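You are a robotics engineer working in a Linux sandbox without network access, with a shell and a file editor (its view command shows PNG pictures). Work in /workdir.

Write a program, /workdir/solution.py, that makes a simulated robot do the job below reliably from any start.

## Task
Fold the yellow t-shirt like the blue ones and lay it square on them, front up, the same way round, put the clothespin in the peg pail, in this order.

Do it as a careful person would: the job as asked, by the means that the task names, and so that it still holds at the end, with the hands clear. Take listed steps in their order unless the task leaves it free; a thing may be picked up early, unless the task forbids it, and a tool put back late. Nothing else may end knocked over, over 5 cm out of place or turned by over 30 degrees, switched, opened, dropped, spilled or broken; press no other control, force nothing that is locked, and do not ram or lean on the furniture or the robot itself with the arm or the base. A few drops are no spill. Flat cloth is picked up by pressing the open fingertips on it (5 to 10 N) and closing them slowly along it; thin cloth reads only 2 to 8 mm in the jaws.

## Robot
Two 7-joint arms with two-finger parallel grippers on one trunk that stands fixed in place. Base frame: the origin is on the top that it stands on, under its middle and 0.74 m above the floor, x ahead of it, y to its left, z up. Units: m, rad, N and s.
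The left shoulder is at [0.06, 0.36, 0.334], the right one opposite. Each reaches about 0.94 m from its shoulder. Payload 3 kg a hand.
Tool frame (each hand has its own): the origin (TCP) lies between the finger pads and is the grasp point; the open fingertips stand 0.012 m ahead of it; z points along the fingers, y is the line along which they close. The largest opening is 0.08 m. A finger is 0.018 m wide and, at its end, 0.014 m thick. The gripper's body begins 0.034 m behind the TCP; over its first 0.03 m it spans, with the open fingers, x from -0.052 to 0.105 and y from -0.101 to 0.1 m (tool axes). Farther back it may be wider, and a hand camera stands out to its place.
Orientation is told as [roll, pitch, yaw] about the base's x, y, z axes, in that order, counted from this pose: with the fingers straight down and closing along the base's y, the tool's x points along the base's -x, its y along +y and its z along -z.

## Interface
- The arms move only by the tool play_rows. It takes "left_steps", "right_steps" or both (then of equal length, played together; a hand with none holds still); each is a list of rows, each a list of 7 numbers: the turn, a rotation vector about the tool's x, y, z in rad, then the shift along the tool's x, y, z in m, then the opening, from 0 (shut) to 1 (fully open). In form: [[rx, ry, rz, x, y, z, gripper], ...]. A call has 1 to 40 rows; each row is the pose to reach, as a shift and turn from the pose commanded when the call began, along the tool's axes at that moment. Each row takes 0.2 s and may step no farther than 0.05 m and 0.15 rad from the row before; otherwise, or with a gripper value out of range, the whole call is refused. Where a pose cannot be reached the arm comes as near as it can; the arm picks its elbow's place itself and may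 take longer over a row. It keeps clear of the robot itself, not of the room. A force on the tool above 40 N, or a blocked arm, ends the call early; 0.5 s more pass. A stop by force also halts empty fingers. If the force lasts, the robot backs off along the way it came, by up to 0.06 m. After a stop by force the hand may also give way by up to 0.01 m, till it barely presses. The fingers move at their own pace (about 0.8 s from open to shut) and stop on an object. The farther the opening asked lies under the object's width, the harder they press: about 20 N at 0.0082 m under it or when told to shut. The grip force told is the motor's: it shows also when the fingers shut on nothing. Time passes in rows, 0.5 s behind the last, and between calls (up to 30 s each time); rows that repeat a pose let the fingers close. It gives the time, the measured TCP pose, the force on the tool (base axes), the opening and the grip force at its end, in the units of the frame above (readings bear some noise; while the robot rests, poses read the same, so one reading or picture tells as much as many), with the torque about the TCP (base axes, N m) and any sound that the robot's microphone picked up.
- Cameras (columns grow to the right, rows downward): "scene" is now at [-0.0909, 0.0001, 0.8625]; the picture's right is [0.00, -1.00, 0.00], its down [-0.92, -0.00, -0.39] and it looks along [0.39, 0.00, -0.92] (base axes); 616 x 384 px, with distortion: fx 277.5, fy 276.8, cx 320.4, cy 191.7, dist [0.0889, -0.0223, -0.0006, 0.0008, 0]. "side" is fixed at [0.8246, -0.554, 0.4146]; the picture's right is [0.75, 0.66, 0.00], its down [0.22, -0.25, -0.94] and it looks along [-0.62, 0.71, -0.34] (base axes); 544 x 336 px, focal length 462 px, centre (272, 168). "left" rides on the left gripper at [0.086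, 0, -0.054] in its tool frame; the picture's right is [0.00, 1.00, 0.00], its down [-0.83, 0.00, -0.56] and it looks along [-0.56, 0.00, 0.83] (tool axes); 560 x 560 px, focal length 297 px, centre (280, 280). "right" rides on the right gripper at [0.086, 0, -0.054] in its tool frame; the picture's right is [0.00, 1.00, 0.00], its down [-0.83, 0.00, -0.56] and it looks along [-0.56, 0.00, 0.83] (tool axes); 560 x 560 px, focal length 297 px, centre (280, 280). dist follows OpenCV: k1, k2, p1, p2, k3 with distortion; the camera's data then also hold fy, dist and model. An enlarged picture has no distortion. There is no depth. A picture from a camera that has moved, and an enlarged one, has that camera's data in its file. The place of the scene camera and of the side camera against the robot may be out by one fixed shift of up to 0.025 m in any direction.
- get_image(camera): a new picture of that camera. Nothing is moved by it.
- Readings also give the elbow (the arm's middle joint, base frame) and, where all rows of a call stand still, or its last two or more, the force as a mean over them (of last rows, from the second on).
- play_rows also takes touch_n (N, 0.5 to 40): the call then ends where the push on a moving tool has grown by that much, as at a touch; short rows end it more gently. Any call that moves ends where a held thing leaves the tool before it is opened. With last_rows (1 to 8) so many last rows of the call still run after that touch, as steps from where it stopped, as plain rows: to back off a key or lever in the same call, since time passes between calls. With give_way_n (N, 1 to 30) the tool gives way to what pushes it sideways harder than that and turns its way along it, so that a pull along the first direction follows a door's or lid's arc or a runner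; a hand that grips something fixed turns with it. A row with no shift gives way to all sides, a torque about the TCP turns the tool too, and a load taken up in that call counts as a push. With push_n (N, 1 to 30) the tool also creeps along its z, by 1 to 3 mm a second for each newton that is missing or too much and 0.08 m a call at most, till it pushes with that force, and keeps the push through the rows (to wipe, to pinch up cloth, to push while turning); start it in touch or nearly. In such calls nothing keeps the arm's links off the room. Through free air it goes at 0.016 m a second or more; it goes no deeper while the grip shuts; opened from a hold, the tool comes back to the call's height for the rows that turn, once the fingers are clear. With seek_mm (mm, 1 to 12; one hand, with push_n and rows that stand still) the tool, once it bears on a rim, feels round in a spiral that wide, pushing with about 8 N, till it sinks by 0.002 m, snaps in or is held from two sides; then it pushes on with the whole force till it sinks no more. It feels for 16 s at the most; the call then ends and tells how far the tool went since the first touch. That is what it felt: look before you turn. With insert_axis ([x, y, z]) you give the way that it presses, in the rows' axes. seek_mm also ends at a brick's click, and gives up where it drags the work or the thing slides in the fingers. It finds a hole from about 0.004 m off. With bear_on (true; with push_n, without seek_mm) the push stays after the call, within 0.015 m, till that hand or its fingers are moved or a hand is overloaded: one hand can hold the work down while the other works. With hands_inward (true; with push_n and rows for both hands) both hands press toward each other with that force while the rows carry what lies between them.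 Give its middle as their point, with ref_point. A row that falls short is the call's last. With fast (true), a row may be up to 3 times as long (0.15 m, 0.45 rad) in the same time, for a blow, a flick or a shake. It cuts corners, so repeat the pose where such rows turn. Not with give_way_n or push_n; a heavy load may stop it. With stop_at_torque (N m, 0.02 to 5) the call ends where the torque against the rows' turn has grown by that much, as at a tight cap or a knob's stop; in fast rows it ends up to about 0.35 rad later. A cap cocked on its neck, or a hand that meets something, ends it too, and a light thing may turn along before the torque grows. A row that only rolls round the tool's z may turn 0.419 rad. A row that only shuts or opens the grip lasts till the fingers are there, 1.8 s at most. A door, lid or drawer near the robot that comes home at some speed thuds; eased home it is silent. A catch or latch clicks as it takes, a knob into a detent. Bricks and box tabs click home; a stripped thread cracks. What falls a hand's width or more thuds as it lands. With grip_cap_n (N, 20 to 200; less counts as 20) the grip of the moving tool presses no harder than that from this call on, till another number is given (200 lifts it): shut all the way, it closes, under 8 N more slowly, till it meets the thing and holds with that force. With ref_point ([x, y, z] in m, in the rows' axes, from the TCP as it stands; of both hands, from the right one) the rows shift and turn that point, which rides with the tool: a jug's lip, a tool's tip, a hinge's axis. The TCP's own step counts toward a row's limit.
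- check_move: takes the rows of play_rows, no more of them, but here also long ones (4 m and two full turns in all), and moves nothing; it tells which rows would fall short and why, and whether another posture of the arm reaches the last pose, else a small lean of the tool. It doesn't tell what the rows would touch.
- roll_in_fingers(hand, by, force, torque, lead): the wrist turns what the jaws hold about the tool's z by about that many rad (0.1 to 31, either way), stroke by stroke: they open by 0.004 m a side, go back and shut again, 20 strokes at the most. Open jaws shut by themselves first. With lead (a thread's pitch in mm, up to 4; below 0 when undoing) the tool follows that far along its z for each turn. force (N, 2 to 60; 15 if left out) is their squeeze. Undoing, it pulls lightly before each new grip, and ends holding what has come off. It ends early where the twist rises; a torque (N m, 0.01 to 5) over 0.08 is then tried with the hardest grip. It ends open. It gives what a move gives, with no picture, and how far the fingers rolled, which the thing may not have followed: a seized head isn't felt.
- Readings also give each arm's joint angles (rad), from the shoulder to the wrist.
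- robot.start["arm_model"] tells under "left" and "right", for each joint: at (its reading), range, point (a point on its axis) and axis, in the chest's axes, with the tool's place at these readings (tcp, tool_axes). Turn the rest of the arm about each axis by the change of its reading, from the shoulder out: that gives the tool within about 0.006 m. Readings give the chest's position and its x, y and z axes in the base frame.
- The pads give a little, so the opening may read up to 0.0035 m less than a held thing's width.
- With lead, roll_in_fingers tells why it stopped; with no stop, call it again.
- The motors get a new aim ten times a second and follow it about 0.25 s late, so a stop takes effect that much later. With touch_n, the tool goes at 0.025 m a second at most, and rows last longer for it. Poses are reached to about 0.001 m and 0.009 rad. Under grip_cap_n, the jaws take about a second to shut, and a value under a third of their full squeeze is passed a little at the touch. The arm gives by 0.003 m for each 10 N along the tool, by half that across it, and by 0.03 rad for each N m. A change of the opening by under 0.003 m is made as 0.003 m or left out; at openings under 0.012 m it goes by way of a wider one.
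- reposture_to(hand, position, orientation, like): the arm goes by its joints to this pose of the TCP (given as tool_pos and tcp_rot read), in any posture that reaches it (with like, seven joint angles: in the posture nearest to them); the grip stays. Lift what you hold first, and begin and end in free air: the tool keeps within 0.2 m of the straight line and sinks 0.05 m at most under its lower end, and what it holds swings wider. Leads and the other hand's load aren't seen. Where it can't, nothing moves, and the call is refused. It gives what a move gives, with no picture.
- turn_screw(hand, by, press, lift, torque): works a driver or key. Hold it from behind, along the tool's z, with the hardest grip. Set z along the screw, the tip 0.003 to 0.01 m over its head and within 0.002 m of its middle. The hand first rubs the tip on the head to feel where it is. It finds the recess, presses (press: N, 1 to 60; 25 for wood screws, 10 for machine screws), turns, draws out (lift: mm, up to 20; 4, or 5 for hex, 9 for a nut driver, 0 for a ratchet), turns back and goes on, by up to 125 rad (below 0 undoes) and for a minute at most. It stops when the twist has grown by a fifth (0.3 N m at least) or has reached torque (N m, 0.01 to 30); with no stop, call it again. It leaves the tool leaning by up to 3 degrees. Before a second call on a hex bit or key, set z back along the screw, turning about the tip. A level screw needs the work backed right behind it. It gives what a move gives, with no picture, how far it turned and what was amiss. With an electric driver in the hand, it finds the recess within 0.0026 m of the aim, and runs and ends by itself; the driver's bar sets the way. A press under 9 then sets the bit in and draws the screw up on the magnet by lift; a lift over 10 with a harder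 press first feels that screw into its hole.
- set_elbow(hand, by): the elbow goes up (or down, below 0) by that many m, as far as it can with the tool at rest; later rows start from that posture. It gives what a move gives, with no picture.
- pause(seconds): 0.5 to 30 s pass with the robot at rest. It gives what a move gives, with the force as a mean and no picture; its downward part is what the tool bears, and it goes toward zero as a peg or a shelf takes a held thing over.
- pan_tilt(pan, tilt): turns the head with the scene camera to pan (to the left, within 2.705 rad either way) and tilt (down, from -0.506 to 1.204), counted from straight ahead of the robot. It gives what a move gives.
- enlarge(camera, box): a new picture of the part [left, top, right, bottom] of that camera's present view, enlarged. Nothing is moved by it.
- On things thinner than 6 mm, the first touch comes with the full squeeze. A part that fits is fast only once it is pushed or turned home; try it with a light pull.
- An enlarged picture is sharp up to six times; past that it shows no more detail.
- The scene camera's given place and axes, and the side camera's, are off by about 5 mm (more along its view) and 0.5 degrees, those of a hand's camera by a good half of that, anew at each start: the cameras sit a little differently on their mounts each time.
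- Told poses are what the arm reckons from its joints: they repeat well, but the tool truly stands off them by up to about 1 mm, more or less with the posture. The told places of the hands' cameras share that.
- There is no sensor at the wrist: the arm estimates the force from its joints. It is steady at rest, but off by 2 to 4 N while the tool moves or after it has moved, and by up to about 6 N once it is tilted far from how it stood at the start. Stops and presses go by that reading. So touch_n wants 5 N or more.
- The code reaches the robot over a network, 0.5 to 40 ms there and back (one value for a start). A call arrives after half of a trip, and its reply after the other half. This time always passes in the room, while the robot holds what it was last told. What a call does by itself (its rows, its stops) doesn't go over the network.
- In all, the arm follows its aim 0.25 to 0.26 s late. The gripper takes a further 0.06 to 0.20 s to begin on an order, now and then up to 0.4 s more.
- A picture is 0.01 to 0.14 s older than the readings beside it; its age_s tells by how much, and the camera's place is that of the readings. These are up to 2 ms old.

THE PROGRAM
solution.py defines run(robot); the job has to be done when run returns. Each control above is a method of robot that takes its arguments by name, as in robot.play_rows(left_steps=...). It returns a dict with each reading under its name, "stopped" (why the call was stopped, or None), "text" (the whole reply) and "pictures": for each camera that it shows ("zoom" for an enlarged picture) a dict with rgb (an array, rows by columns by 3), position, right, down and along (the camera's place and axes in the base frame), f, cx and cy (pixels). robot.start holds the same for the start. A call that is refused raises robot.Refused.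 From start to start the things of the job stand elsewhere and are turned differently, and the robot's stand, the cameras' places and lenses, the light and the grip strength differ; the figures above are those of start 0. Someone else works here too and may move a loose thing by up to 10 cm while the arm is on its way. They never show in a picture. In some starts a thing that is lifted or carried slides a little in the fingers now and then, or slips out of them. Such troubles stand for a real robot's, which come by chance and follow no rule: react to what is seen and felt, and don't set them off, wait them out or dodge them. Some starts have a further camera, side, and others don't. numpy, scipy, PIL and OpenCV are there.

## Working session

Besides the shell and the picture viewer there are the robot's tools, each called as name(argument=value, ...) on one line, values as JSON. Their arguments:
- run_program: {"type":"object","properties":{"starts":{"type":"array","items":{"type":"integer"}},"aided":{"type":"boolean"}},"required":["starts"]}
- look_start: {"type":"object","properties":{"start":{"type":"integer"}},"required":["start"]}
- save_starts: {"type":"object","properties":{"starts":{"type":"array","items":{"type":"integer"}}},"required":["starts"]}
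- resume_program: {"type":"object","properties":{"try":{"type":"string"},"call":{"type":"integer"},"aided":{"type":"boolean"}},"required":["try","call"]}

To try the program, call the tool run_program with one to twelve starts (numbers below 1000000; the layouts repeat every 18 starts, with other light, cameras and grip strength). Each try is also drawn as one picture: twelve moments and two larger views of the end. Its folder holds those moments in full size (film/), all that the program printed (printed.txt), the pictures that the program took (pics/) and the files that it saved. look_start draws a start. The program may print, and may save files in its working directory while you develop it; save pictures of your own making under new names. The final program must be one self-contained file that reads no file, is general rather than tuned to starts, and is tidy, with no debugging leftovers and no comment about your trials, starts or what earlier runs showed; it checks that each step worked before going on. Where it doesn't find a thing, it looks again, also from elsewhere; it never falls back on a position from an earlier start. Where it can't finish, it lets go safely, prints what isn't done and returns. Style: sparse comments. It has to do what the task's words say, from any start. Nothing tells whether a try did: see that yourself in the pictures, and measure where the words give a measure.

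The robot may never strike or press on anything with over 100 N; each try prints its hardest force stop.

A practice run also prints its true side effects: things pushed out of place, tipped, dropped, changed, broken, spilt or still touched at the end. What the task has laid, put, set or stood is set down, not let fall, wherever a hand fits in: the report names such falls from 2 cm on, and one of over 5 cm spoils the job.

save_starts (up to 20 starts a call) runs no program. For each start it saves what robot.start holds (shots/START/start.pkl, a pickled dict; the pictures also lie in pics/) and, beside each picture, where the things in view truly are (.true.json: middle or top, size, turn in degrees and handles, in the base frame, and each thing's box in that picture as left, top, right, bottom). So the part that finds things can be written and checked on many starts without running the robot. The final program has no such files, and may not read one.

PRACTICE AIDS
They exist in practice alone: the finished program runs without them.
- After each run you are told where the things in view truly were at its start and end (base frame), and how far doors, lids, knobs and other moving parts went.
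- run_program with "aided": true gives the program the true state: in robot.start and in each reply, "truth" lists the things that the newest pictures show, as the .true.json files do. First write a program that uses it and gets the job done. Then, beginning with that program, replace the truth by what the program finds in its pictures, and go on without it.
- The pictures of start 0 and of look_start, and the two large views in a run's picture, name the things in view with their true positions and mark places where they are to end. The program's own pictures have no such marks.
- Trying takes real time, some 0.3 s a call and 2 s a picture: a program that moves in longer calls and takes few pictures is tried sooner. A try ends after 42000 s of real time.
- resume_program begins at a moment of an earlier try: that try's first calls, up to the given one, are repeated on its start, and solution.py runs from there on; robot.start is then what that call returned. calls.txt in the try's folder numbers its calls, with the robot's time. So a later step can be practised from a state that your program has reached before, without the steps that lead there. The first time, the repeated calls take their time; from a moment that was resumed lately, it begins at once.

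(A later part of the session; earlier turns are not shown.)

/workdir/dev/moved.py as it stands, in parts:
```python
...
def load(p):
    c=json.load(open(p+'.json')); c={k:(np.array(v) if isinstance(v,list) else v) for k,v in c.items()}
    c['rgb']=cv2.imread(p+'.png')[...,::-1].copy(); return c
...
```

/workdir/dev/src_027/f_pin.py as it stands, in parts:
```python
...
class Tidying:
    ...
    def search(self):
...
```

```bash
cd /workdir; for s in 36 39 53 41; do echo $s; grep -h RES runs/029_start$s/log.txt | cut -c1-300; grep -h "^G" runs/029_start$s/log.txt | grep "\] [abpj]*+" | cut -c1-45 | tr '\n' ';'; echo; done; grep -h "^G" runs/029_start36/log.txt | cut -c1-250 | head -30
```

```text
36
RES home bbbbbbbbbbbbababbbbbbbbbbbbbbbbbbpbbb+bpbbbpbpbbbppbb [0.26, -0.14, 0.04, 2.23, 0.0, 1.04, 0.0] [0.0969, -0.3472, 0.6583]
RES q -0.5 0.9 bbbbbbbbbbbbbbabbbbbbbbbbbbbbbbbb+bbb+bpbbbpb+bbbp+bb [-0.39, -0.19, 0.76, 2.23, 0.15, 1.05, -0.12] [0.08, -0.3071, 0.6561]
RES q 1.2 -0.8 bbbbbbbbbbbbababbbbbabbbbbbbbbbbbpbbb+bpbbbpb+bbbp+bb [1.12, -0.18, -0.69, 2.23, -0.13, 1.05, 0.1] [0.1101, -0.3769, 0.6562]
G [3.542, -0.18, 0.0] p+p 0.025 right hand wo;G [3.742, -0.35, 0.0] +++ -0.000 every row is;G [3.942, -0.18, 0.0] p++ 0.017 right hand wo;G [4.142, -0.18, 0.0] p++ 0.013 right hand wo;
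39
RES home bbbbbbbbbbbbbbbbbbbbbbbbabbbbbbbbbbbabbbpbbbbpb+babbbbpp+bb+p++bb+pp++b+pp++bbppp+++bb [0.2, -0.14, 0.1, 2.24, 0.02, 1.04, -0.01] [0.0952, -0.345, 0.658]
RES q -0.5 0.9 bbbbbbbbbbbbbbbbbbbbbbbbabbbbbbbbbbbabbbpbbbbpbpbabbbbp++bb+p++bb+pp+bb+p++bbbppp++bbb [-0.38, -0.19, 0.74, 2.23, 0.15, 1.06, -0.11] [0.0809, -0.308, 0.656]
RES q 1.2 -0.8 bbbbbbbbbbbbbbbbbbbbbbbbabbbbbbbjbbbabbbpbbbbpb+babbbbpp+bb+p++bb+pp++b+pp++bbppp+++bb [1.12, -0.18, -0.7, 2.23, -0.13, 1.05, 0.1] [0.11, -0.378, 0.6562]
G [0.0, 0.0, 0.0] +p+ 0.032 every row is in r;G [0.2, -0.18, 0.024] p+p 0.018 right hand wo;G [0.2, 0.0, 0.0] +++ 0.020 every row is in r;G [0.4, -0.35, 0.024] +++ 0.004 every row is ;G [0.4, 0.0, 0.0] +++ 0.011 every row is in r;G [0.4, 0.0, 0.024] +++ 0.009 every row is in;G [0.6, -0.35, 0.024] +++ -0.003 every row is;G [0.6, 0.0, 0.0] +++ 0.012 every row is in r;G [0.6, 0.0, 0.024] +b+ 0.011 every row is in;G [0.8, -0.35, 0.024] +++ -0.001 every row is;G [0.8, -0.18, 0.024] p+p 0.018 right hand wo;G [0.8, 0.0, 0.0] +++ 0.015 every row is in r;G [0.8, 0.0, 0.024] +b+ 0.012 every row is in;G [1.0, -0.18, 0.024] +++ 0.015 every row is ;G [1.0, 0.0, 0.0] +++ 0.009 every row is in r;G [1.0, 0.0, 0.024] +b+ 0.010 every row is in;
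53
RES home bb++p+++bbppp+++bbbbbbppp+b+bbbbbbjppb++b+bbabbbbjpb+bbbbbbbbbbbbbbbbbbbbbbbbbbbbbbbbbbbbbbbbbb [0.24, -0.14, 0.06, 2.24, 0.01, 1.04, -0.01] [0.0951, -0.3461, 0.658]
RES q -0.5 0.9 bb+ppp++bbpppp++bbbbbbppppb+bbbbbbjppb++b+bbabbbjjpb+bbbbbbbbbbbbbbbbbbbbbbbbbbbabbbbbbbbbbbbbb [-0.38, -0.19, 0.75, 2.23, 0.15, 1.05, -0.11] [0.0799, -0.3071, 0.656]
RES q 1.2 -0.8 bb++pp++bbpppp++bbbbbbppppb+bbbbbbjppb++b+bbabbbjjpb+bbbbbbbbbbbbbbbbbbbbbbbbbbbbbbbbbbbbbbbbbb [1.1, -0.18, -0.68, 2.23, -0.12, 1.05, 0.09] [0.11, -0.376, 0.6559]
G [2.142, -0.35, 0.0] +++ -0.014 every row is;G [2.142, -0.35, 0.024] +p+ -0.017 every row ;G [2.142, -0.18, 0.024] +pp 0.005 every row i;G [2.142, 0.0, 0.0] +++ 0.021 every row is in;G [2.142, 0.0, 0.024] +++ 0.009 every row is ;G [2.342, -0.18, 0.024] +pp 0.007 every row i;G [2.342, 0.0, 0.0] +++ 0.019 every row is in;G [2.342, 0.0, 0.024] +++ 0.010 every row is ;G [2.542, -0.18, 0.024] +pp 0.016 every row i;G [2.542, 0.0, 0.024] +++ 0.018 every row is ;G [2.742, -0.35, 0.0] +++ 0.002 every row is ;G [2.742, -0.35, 0.024] +++ 0.006 every row i;G [2.742, -0.18, 0.024] +++ 0.015 every row i;G [2.942, -0.35, 0.024] +++ -0.001 every row ;
41
RES home bbbbbb+b+bj+b [0.23, -0.14, 0.07, 2.24, 0.01, 1.04, -0.01] [0.095, -0.3459, 0.6579]
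RES q -0.5 0.9 bbbbbb+b+bj+b [-0.38, -0.19, 0.75, 2.23, 0.15, 1.06, -0.11] [0.0809, -0.3079, 0.656]
RES q 1.2 -0.8 bbbbbb+b+bb+b [1.11, -0.18, -0.68, 2.23, -0.13, 1.05, 0.1] [0.1088, -0.3781, 0.6559]
G [-0.6, -0.35, -0.024] +++ 0.009 every row i;G [-0.6, -0.18, -0.024] +++ 0.012 every row i;G [-0.4, -0.35, -0.024] +++ -0.002 every row ;
G [-1.0, -0.35, 0.024] bbb -0.014 right hand would fall short: row 30, 31, 32, 33 (row 30: the arm would meet the robot's body; short by 0.03 m and 0.0 rad; no clear posture reaches the last pose from here; it does with the tool turned by [0.489, -0.
G [-1.0, -0.18, 0.024] bbb -0.013 right hand would fall short: row 28, 29, 30, 31 (row 28: the arm would meet the robot's body; short by 0.027 m and 0.0 rad; no clear posture reaches the last pose from here; it does with the tool turned by [0.506, -0
G [-1.0, 0.0, 0.024] bbb -0.013 right hand would fall short: row 28, 29, 30, 31 (row 28: the arm would meet the robot's body; short by 0.033 m and 0.0 rad; no clear posture reaches the last pose from here; it does with the tool turned by [0.524, -0.0
G [-0.8, -0.18, 0.024] bbb -0.020 right hand would fall short: row 30, 31, 32, 33 (row 30: the arm would meet the robot's body; short by 0.027 m and 0.0 rad; no clear posture reaches the last pose from here; it does with the tool turned by [0.506, 0.
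G [-0.8, 0.0, 0.024] bbb -0.009 right hand would fall short: row 30, 31, 32, 33 (row 30: the arm would meet the robot's body; short by 0.033 m and 0.0 rad; no clear posture reaches the last pose from here)
G [-0.6, -0.18, 0.024] bbb -0.013 right hand would fall short: row 32, 33, 34, 35 (row 32: the arm would meet the robot's body; short by 0.027 m and 0.0 rad; no clear posture reaches the last pose from here)
G [-0.6, 0.0, 0.024] bbb 0.001 right hand would fall short: row 31, 32, 33, 34 (row 31: the arm would meet the robot's body; short by 0.031 m and 0.0 rad; no clear posture reaches the last pose from here; it does with the tool turned by [0.506, 0.14,
G [-0.4, -0.35, 0.024] bbb -0.013 right hand would fall short: row 30, 31, 32, 33, 34, 35, 36, 37, 38 (row 30: the arm would meet the robot's body; short by 0.004 m and 1.466 rad; no clear posture reaches the last pose from here)
G [-0.4, -0.18, 0.024] bbb 0.002 right hand would fall short: row 28, 29, 30, 31, 32, 33, 34, 35, 36 (row 28: the arm would meet the robot's body; short by 0.004 m and 1.484 rad; no clear posture reaches the last pose from here)
G [-0.4, 0.0, 0.0] bbb -0.008 right hand would fall short: row 27, 28, 29, 30, 31, 32, 33, 34, 35, 36 (row 27: the arm would meet the robot's body; short by 0.004 m and 1.466 rad; no clear posture reaches the last pose from here)
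G [-0.4, 0.0, 0.024] bbb 0.006 right hand would fall short: row 27, 28, 29, 30, 31, 32, 33, 34, 35, 36 (row 27: the arm would meet the robot's body; short by 0.005 m and 1.501 rad; no clear posture reaches the last pose from here; it does with the to
G [-0.4, 0.3, -0.024] bbb -0.018 right hand would fall short: row 29, 30, 31, 32, 33, 34, 35, 36, 37, 38 (row 29: the arm would meet the robot's body; short by 0.004 m and 1.396 rad; no clear posture reaches the last pose from here)
G [2.742, -0.18, -0.024] aba -0.020 right hand would fall short: row 16, 17, 18, 19, 20 (row 16: the arm would meet the other arm; short by 0.01 m and 0.0 rad; no clear posture reaches the last pose from here)
G [2.742, 0.0, 0.0] bbb -0.003 right hand would fall short: row 17, 18, 19, 20 (row 17: the arm would meet the robot's body; short by 0.033 m and 0.0 rad; no clear posture reaches the last pose from here)
G [2.742, 0.3, 0.024] aaa -0.010 right hand would fall short: row 15, 16, 17, 18, 19 (row 15: the arm would meet the other arm; short by 0.01 m and 0.0 rad; no clear posture reaches the last pose from here)
G [-0.2, -0.18, 0.024] bbb -0.013 right hand would fall short: row 28, 29, 30, 31, 32, 33, 34, 35, 36, 37, 38, 39 (row 28: the arm would meet the robot's body; short by 0.004 m and 1.379 rad; no clear posture reaches the last pose from here; it does 
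G [-0.2, 0.0, 0.024] bbb -0.009 right hand would fall short: row 27, 28, 29, 30, 31, 32, 33, 34, 35, 36, 37, 38 (row 27: the arm would meet the robot's body; short by 0.004 m and 1.396 rad; no clear posture reaches the last pose from here; it does wi
G [2.942, -0.35, -0.024] bbb -0.000 right hand would fall short: row 18, 19, 20 (row 18: the arm would meet the robot's body; short by 0.039 m and 0.0 rad; no clear posture reaches the last pose from here)
G [2.942, -0.18, -0.024] bbb -0.006 right hand would fall short: row 17, 18, 19, 20 (row 17: the arm would meet the robot's body; short by 0.031 m and 0.0 rad; no clear posture reaches the last pose from here)
G [2.942, -0.18, 0.0] bbb 0.016 right hand would fall short: row 18, 19, 20 (row 18: the arm would meet the robot's body; short by 0.015 m and 0.0 rad; no clear posture reaches the last pose from here; it does with the tool turned by [0.401, 0.314, 0
G [2.942, 0.0, -0.024] bba -0.011 right hand would fall short: row 17, 18, 19, 20 (row 17: the arm would meet the robot's body; short by 0.033 m and 0.0 rad; no clear posture reaches the last pose from here)
G [2.942, 0.0, 0.0] bbb 0.011 right hand would fall short: row 17, 18, 19, 20 (row 17: the arm would meet the robot's body; short by 0.029 m and 0.0 rad; no clear posture reaches the last pose from here)
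G [3.142, -0.35, -0.024] bbb 0.003 right hand would fall short: row 18, 19, 20 (row 18: the arm would meet the robot's body; short by 0.017 m and 0.0 rad; no clear posture reaches the last pose from here; it does with the tool turned by [0.314, 0.367
G [3.142, -0.18, -0.024] bbb -0.004 right hand would fall short: row 18, 19, 20 (row 18: the arm would meet the robot's body; short by 0.033 m and 0.0 rad; no clear posture reaches the last pose from here; it does with the tool turned by [0.524, 0.03
G [3.142, -0.18, 0.0] bbb 0.019 right hand would fall short: row 18, 19, 20 (row 18: the arm would meet the robot's body; short by 0.028 m and 0.0 rad; no clear posture reaches the last pose from here; it does with the tool turned by [0.175, 0.192, 0
G [3.142, 0.0, -0.024] bbb -0.012 right hand would fall short: row 17, 18, 19, 20 (row 17: the arm would meet the robot's body; short by 0.033 m and 0.0 rad; no clear posture reaches the last pose from here)
G [3.142, 0.0, 0.0] bbb 0.011 right hand would fall short: row 18, 19, 20 (row 18: the arm would meet the robot's body; short by 0.016 m and 0.0 rad; no clear posture reaches the last pose from here)
G [3.342, -0.35, -0.024] bbb 0.007 right hand would fall short: row 20 (row 20: the arm would meet the robot's body; short by 0.016 m and 0.0 rad; no clear posture reaches the last pose from here; it does with the tool turned by [0.122, 0.209, 0.087]
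G [3.342, -0.18, -0.024] bbb -0.002 right hand would fall short: row 18, 19, 20 (row 18: the arm would meet the robot's body; short by 0.034 m and 0.0 rad; no clear posture reaches the last pose from here; it does with the tool turned by [0.244, 0.07
G [3.342, 0.0, -0.024] bbb -0.011 right hand would fall short: row 17, 18, 19, 20 (row 17: the arm would meet the robot's body; short by 0.016 m and 0.0 rad; no clear posture reaches the last pose from here; it does with the tool turned by [0.506, 0.
```

```bash
cd /workdir; for f in runs/02[0-6]_start*/log.txt; do o=$(grep -h "## pin at" $f | sed 's/## pin at=//; s/angle=//; s/shift=//' | tr '\n' ';'); [ -n "$o" ] && echo "$(echo $f | cut -d/ -f2) $o"; done | cut -c1-220
```

```text
020_start10 [0.297, 0.481] 152.592 0.006;
020_start4 [0.034, 0.176] 87.397 0.006;
021_start0 [0.011, 0.214] 48.814 0.008;
021_start10 [0.273, 0.531] 153.434 0.057;[0.261, 0.563] 147.529 0.034;[0.261, 0.562] 147.995 0.000;
021_start11 [0.283, 0.482] 73.301 0.006;
021_start13 [0.272, 0.484] 108.435 0.007;
021_start2 [0.262, 0.461] 21.801 0.003;
021_start3 [0.004, 0.194] 46.469 0.005;[0.003, 0.194] 45.000 0.001;
021_start7 [0.218, 0.594] 126.254 0.007;
021_start8 [0.127, 0.069] 105.945 0.006;
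023_start0 [0.011, 0.214] 49.399 0.009;
023_start1 [0.085, 0.127] 116.565 0.001;
023_start12 [0.073, 0.188] 39.094 0.007;[0.165, 0.206] 40.601 0.002;
023_start15 [0.332, 0.507] 32.005 0.008;
023_start16 [0.201, 0.527] 78.690 0.002;[0.201, 0.535] 77.735 0.008;
023_start17 [0.016, 0.2] 147.529 0.009;[0.022, 0.199] 135.000 0.009;[0.02, 0.204] 135.000 0.006;[0.274, 0.111] 133.025 0.012;[0.272, 0.11] 133.025 0.011;[0.273, 0.108] 133.025 0.002;
023_start6 [0.172, 0.106] 22.620 0.002;
023_start9 [0.154, 0.052] 74.055 0.009;
024_start0 [0.011, 0.214] 48.814 0.008;[0.011, 0.214] 49.086 0.001;
024_start14 [0.195, 0.095] 45.000 0.013;
024_start15 [0.332, 0.507] 32.735 0.008;
024_start16 [0.2, 0.526] 78.690 0.001;
024_start18 [0.007, 0.216] 48.366 0.007;[0.006, 0.215] 48.814 0.001;
024_start25 [0.219, 0.596] 127.304 0.007;[0.351, 0.103] 139.185 0.009;
024_start33 [0.337, 0.507] 32.905 0.002;
024_start34 [0.2, 0.53] 78.690 0.003;
024_start35 [0.012, 0.202] 147.265 0.004;[0.013, 0.202] 147.724 0.001;
024_start5 [0.076, 0.226] 90.000 0.000;
026_start37 [0.086, 0.129] 115.641 0.002;
026_start38 [0.257, 0.452] 21.801 0.011;[0.244, 0.395] 21.250 0.005;[0.482, 0.045] 135.000 0.009;
026_start39 [0.001, 0.191] 45.000 0.011;[0.021, 0.213] 45.000 0.011;
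026_start40 [0.029, 0.176] 86.820 0.003;
026_start43 [0.218, 0.597] 127.304 0.006;
026_start44 [0.139, 0.014] 105.524 0.050;[0.142, 0.007] 105.945 0.007;
026_start45 [0.148, 0.054] 73.301 0.012;[0.123, 0.006] 74.745 0.013;
026_start48 [0.073, 0.193] 39.806 0.005;[0.073, 0.193] 39.806 0.000;
026_start49 [0.273, 0.494] 107.354 0.005;
026_start52 [0.205, 0.537] 78.690 0.011;[0.197, 0.532] 78.690 0.009;[0.197, 0.532] 78.690 0.000;
026_start53 [0.009, 0.199] 147.095 0.004;[0.009, 0.199] 147.529 0.000;[0.009, 0.199] 146.310 0.005;[0.012, 0.197] 147.724 0.004;
```

```bash
cd /workdir; python - <<'E'
import glob,re,json,numpy as np
rows=[]
for f in sorted(glob.glob('runs/02[3-6]_start*/log.txt')):
    L=open(f).read().split('\n')
    pins=[eval(re.search(r'at=(\[.*?\])',l).group(1)) for l in L if l.startswith('## pin at')]
    s=int(f.split('start')[1].split('/')[0])%18
    T={}
    for g in glob.glob(f'/workdir/shots/{s}/pics/*.true.json'):
        d=json.load(open(g)); d=d['things'] if isinstance(d,dict) else d
        for t in d: T[t['name']]=t
    pins.append(T['clothespin']['centre'][:2])
    for l in L:
        if l.startswith('## pin?'):
            at=np.array(eval(re.search(r'at=(\[.*?\])',l).group(1))); sides=eval(re.search(r'sides=(\[.*?\])',l).group(1))
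            ring=float(re.search(r'ring=(\S+)',l).group(1)); al=float(re.search(r'allowed=(\S+)',l).group(1))
            mis=abs(max(sides)-0.072)/0.016+max(0,min(sides)-0.016)/0.014
            true=min(np.linalg.norm(at-p) for p in pins)<0.03
            if al==1 and mis<1.3 and ring>0.4: rows.append((true,round(mis,2),ring,f.split('/')[1],at.tolist()))
t=[r for r in rows if r[0]]
print(len(t)); print('mis',np.percentile([r[1] for r in t],[10,50,75,90,100])); print('ring',np.percentile([r[2] for r in t],[0,5,10,25,50]))
print([r for r in t if r[2]<0.8])
print('false',[r for r in rows if not r[0]])
E
```

```text
98
mis [0.06  0.37  0.53  0.753 0.99 ]
ring [0.663   0.7919  0.9149  0.99425 1.     ]
[(np.True_, 0.49, 0.794, '023_start12', [0.166, 0.209]), (np.True_, 0.25, 0.745, '023_start17', [0.024, 0.196]), (np.True_, 0.32, 0.715, '023_start17', [0.031, 0.195]), (np.True_, 0.52, 0.663, '024_start35', [0.01, 0.206]), (np.True_, 0.78, 0.78, '026_start53', [0.013, 0.201]), (np.True_, 0.99, 0.707, '026_start53', [0.013, 0.201])]
false [(np.False_, 0.42, 1.0, '023_start15', [0.346, 0.559]), (np.False_, 0.42, 1.0, '023_start15', [0.346, 0.559]), (np.False_, 0.42, 1.0, '023_start15', [0.346, 0.559]), (np.False_, 0.42, 1.0, '023_start15', [0.345, 0.559]), (np.False_, 0.46, 0.616, '026_start36', [0.074, -0.776]), (np.False_, 0.52, 0.595, '026_start36', [0.075, -0.778]), (np.False_, 0.67, 0.61, '026_start36', [0.073, -0.777]), (np.False_, 0.69, 0.552, '026_start44', [0.077, -0.774])]
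```

```bash
cd /workdir; grep -H "## release" runs/026_start*/log.txt | sed 's#runs/026_##; s#/log.txt:\#\# release##' | cut -c1-120; cat dev/mock.py | head -120
```

```text
start37 fall=0.048 pose=[0.228, 0.274, 0.056, 0.0, 0.0, 2.094, 0.0]
start38 fall=0.029 pose=[0.482, 0.507, 0.044, 0.0, 0.6, -1.571, 0.0]
start38 fall=0.048 pose=[0.484, 0.526, 0.056, 0.0, 0.0, 0.524, 0.0]
start39 fall=0.046 pose=[0.246, 0.349, 0.056, 0.0, 0.0, 2.618, 0.0]
start40 fall=0.048 pose=[0.25, 0.3, 0.056, 0.0, 0.0, 2.618, 0.0]
start43 fall=0.048 pose=[0.399, 0.521, 0.056, 0.0, 0.0, 0.524, 0.0]
start44 fall=0.048 pose=[0.236, 0.312, 0.056, 0.0, 0.0, 2.618, 0.0]
start45 fall=0.037 pose=[0.189, 0.248, 0.061, 0.0, 0.0, 2.094, 0.0]
start48 fall=0.046 pose=[0.23, 0.319, 0.056, 0.0, 0.0, 2.618, 0.0]
start49 fall=0.038 pose=[0.435, 0.499, 0.056, 0.0, 0.0, 0.524, 0.0]
start52 fall=0.048 pose=[0.477, 0.493, 0.056, 0.0, 0.0, 0.524, 0.0]
start53 fall=0.038 pose=[0.257, 0.382, 0.056, 0.0, 0.0, 3.142, 0.0]
import sys, os, io, contextlib, numpy as np, cv2
import cam as C
from scipy.spatial.transform import Rotation as Rot
src=open('/workdir/solution.py').read(); M={}; exec(compile(src,'solution.py','exec'),M)
globals().update({k:v for k,v in M.items() if not k.startswith('__')})
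M['pin_in_pail']=lambda *a:True; M['keep']=lambda *a:None; M['snap']=lambda *a:None; M['show']=lambda *a:None; M['trace']=lambda *a:None
SHAPE=[(0,0),(-.012,.062),(.03,.155),(.088,.252),(.175,.207),(.16,.166),(.435,.1665)]
def stretch(hand,pose):
    along = axes_of(pose)[:, 2]; offset = pose[:3] - 0.207 * along - SHOULDER[hand]
    return np.hypot(offset @ along, np.linalg.norm(np.cross(offset, along)) - 0.088)
class Mock:
    mock=1
    def check_move(s,**k):
        assert all(len(v)<=40 for v in k.values()); return dict(text='every row is in reach')
    def reposture_to(s,hand,position,orientation,like):
        s.st=dict(s.st,**{hand+'_tool_pos':position,hand+'_tcp_rot':orientation}); return s.st
    class Refused(Exception): pass
    def __init__(s,i):
        s.start=C.start(i); s.t=C.truth(i); s.st={k:v for k,v in s.start.items() if k!='pictures'}; s.time=0
        c=np.array(s.t['shirt']['own_corners']); n=np.array(s.t['shirt']['neck']); f=Frame(n,heading((c[0]+c[1])/2-n))
        s.cloth=[f.at(u,w,0.003) for u,w in SHAPE]+[f.at(u,-w,0.003) for u,w in SHAPE[::-1]]
        s.pile=Frame(s.t['pile']['centre'],np.radians(s.t['pile']['yaw']-90))
        v=View(s.start['pictures']['scene'],0); s.B=s.t['shirt']['neck'][1]>0.1
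        s.worst={h:[9,0] for h in HANDS}; s.stage=''; s.log=[]; s.head=s.start['pictures']['scene']
    def cam(s,name):
        if name=='scene': c=dict(s.head)
        else:
            R=axes_of(np.r_[0,0,0,s.st[name+'_tcp_rot']]); p=np.array(s.st[name+'_tool_pos'])
            c=dict(position=p+R@[0.086,0,-0.054],right=R@[0,1,0],down=R@[-0.829,0,-0.559],along=R@[-0.559,0,0.829],f=297,cx=280,cy=280,rgb=np.zeros((560,560,3)))
        im=np.zeros(c['rgb'].shape,np.uint8); im[:]=(170,160,150)
        def poly(P,col):
            P=np.array(P,float); P=np.vstack([np.linspace(a,b,30) for a,b in zip(P,np.roll(P,-1,0))])
            d=P-c['position']; dep=np.maximum(d@c['along'],0.02)
            px=project(c,P) if c.get('dist') is not None else np.stack([280+297*(d@c['right'])/dep,280+297*(d@c['down'])/dep],-1)-0.5
            px=px[~((px[:,0]==-9)&(px[:,1]==-9))]
            if len(px)>2: cv2.fillPoly(im,[np.round(px*16).astype(np.int32)],col,cv2.LINE_AA,4)
        T=Frame((0,0),np.radians(-46)) if s.B else Frame((0,0),0)
        poly([T.at(u,w) for u,w in ([(-.35,-.5),(.41,-.5),(.41,1),(-.35,1)] if s.B else [(-.09,-.72),(.665,-.72),(.665,.58),(-.09,.58)])],(105,130,112))
        poly([s.pile.at(a*.11,b*.087,0.04) for a,b in [(1,1),(1,-1),(-1,-1),(-1,1)]],(75,105,145))
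        poly([s.pile.at(-.075+.015*np.cos(a),.04*np.sin(a),0.04) for a in np.arange(0,6.28,.5)],(45,65,90))
        pc=s.t['pail']['centre']
        for z in np.linspace(0,.085,9): poly([[pc[0]+(.045+z*.176)*np.cos(a),pc[1]+(.045+z*.176)*np.sin(a),z] for a in np.arange(0,6.28,.3)],(180,175,168))
        pf=Frame(s.t['pin']['centre'],np.radians(s.t['pin']['yaw']))
        poly([pf.at(a*.036,b*.006,0.008) for a,b in [(1,1),(1,-1),(-1,-1),(-1,1)]],(170,125,85))
        poly(s.cloth,(200,160,65)); c['rgb']=im; return c
    def get_image(s,camera): return dict(s.st,pictures={camera:s.cam(camera)})
    def play_rows(s,left_steps=None,right_steps=None,**kw):
        st=dict(s.st); seq={}
        for h,rows in (('left',left_steps),('right',right_steps)):
            p0=np.array(st[h+'_tool_pos']); R0=axes_of(np.r_[0,0,0,st[h+'_tcp_rot']])
            if not rows: seq[h]=[np.r_[p0,st[h+'_tcp_rot'],0]]*40; continue
            assert len(rows)<=40; n=len(rows); pp,RR=p0,R0; seq[h]=[]
            for r in rows:
                p=p0+R0@r[3:6]; R=R0@Rot.from_rotvec(r[:3]).as_matrix()
                assert np.linalg.norm(p-pp)<=0.05 and Rot.from_matrix(RR.T@R).magnitude()<=0.15,(h,np.linalg.norm(p-pp),Rot.from_matrix(RR.T@R).magnitude())
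                pp,RR=p,R; e=Rot.from_matrix(R@np.diag([-1.,1,-1])).as_euler('xyz'); P=np.r_[p,e,r[6]]; seq[h].append(P)
                d=stretch(h,P); rad=np.linalg.norm(from_foot(h,P)); rel=np.degrees(pose_at(h,p,e[2])[5]-heading(from_foot(h,P)))*(1 if h=='right' else -1)
                if d<0.225 or d>0.712 or rel<-110 or rel>200: s.log.append((s.stage,h,round(d,3),round(rad,3),round(rel),P[:6].round(2).tolist()))
            st[h+'_tool_pos']=list(p); st[h+'_tcp_rot']=list(e); st[h+'_opening']=max(0.011,r[6]*0.08)
        for a,b in list(zip(seq['left'],seq['right']))[:n]:
            g=min(np.linalg.norm(a[:3]-0.25*axes_of(a)[:,2]-b[:3]+0.25*axes_of(b)[:,2])-0.235,np.linalg.norm(a[:3]-b[:3])-0.12)
            if g<0: s.log.append((s.stage,'hands',round(g,3)))
        s.time+=0.2*n+0.5; st['time']=s.time; s.st=st; return st
def test(i):
    r=Mock(i); arms=Arms(r); room=Room(arms); job=Folding(arms,room); tid=Tidying(arms,room)
    def stage(n,o=job): r.stage=n; t=r.time; getattr(o,n)(); return round(r.time-t,1)
    T=[stage('turn_over')]
    f,sd,h=job.strip,job.side,M['HALF']
    r.cloth=[f.at(u,sd*w,0.003) for u,w in SHAPE+[(.435,-h),(0.003,-h),(-.012,-.062)]]
    T+=[stage('fold_side')]
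    r.cloth=[f.at(u,w,0.005) for u,w in [(0,0),(-.012,.062),(.003,h),(.435,h),(.435,-h),(.003,-h),(-.012,-.062)]]
    T+=[stage('fold_half')]
    r.cloth=[f.at(u,w,0.01) for u,w in [(.215,h),(.435,h),(.435,-h),(.215,-h)]]
    go=job.arms.let_go
    def lg(*a,**k):
        r.cloth=[r.pile.at(a_*.11,b*h,0.055) for a_,b in [(1,1),(1,-1),(-1,-1),(-1,1)]]; return go(*a,**k)
    job.arms.let_go=lg
    VAR.update(VARIANTS[2]); Folding.check_layers=lambda *a:None; M["truth"]=lambda *a:None
    T+=[stage('lay_on_pile'),stage('check_pile'),stage('put_away',tid)]
    room.withdraw()
    print(i,'times',T)
    seen={}
    for l in r.log: seen.setdefault(l[:2],[]).append(l)
    for k,v in seen.items(): print('    ',len(v),min(v,key=lambda l:l[2]) if v[0][2]<0.5 else max(v,key=lambda l:l[2]))
    return r,job
if __name__=='__main__':
    if len(sys.argv)>2 or len(sys.argv)==1: M['note']=lambda tag,**k: (note(tag,**k) if tag in os.environ.get('TAGS','').split() else None)
    for i in ([int(a) for a in sys.argv[1:]] or range(18)): test(i)
```

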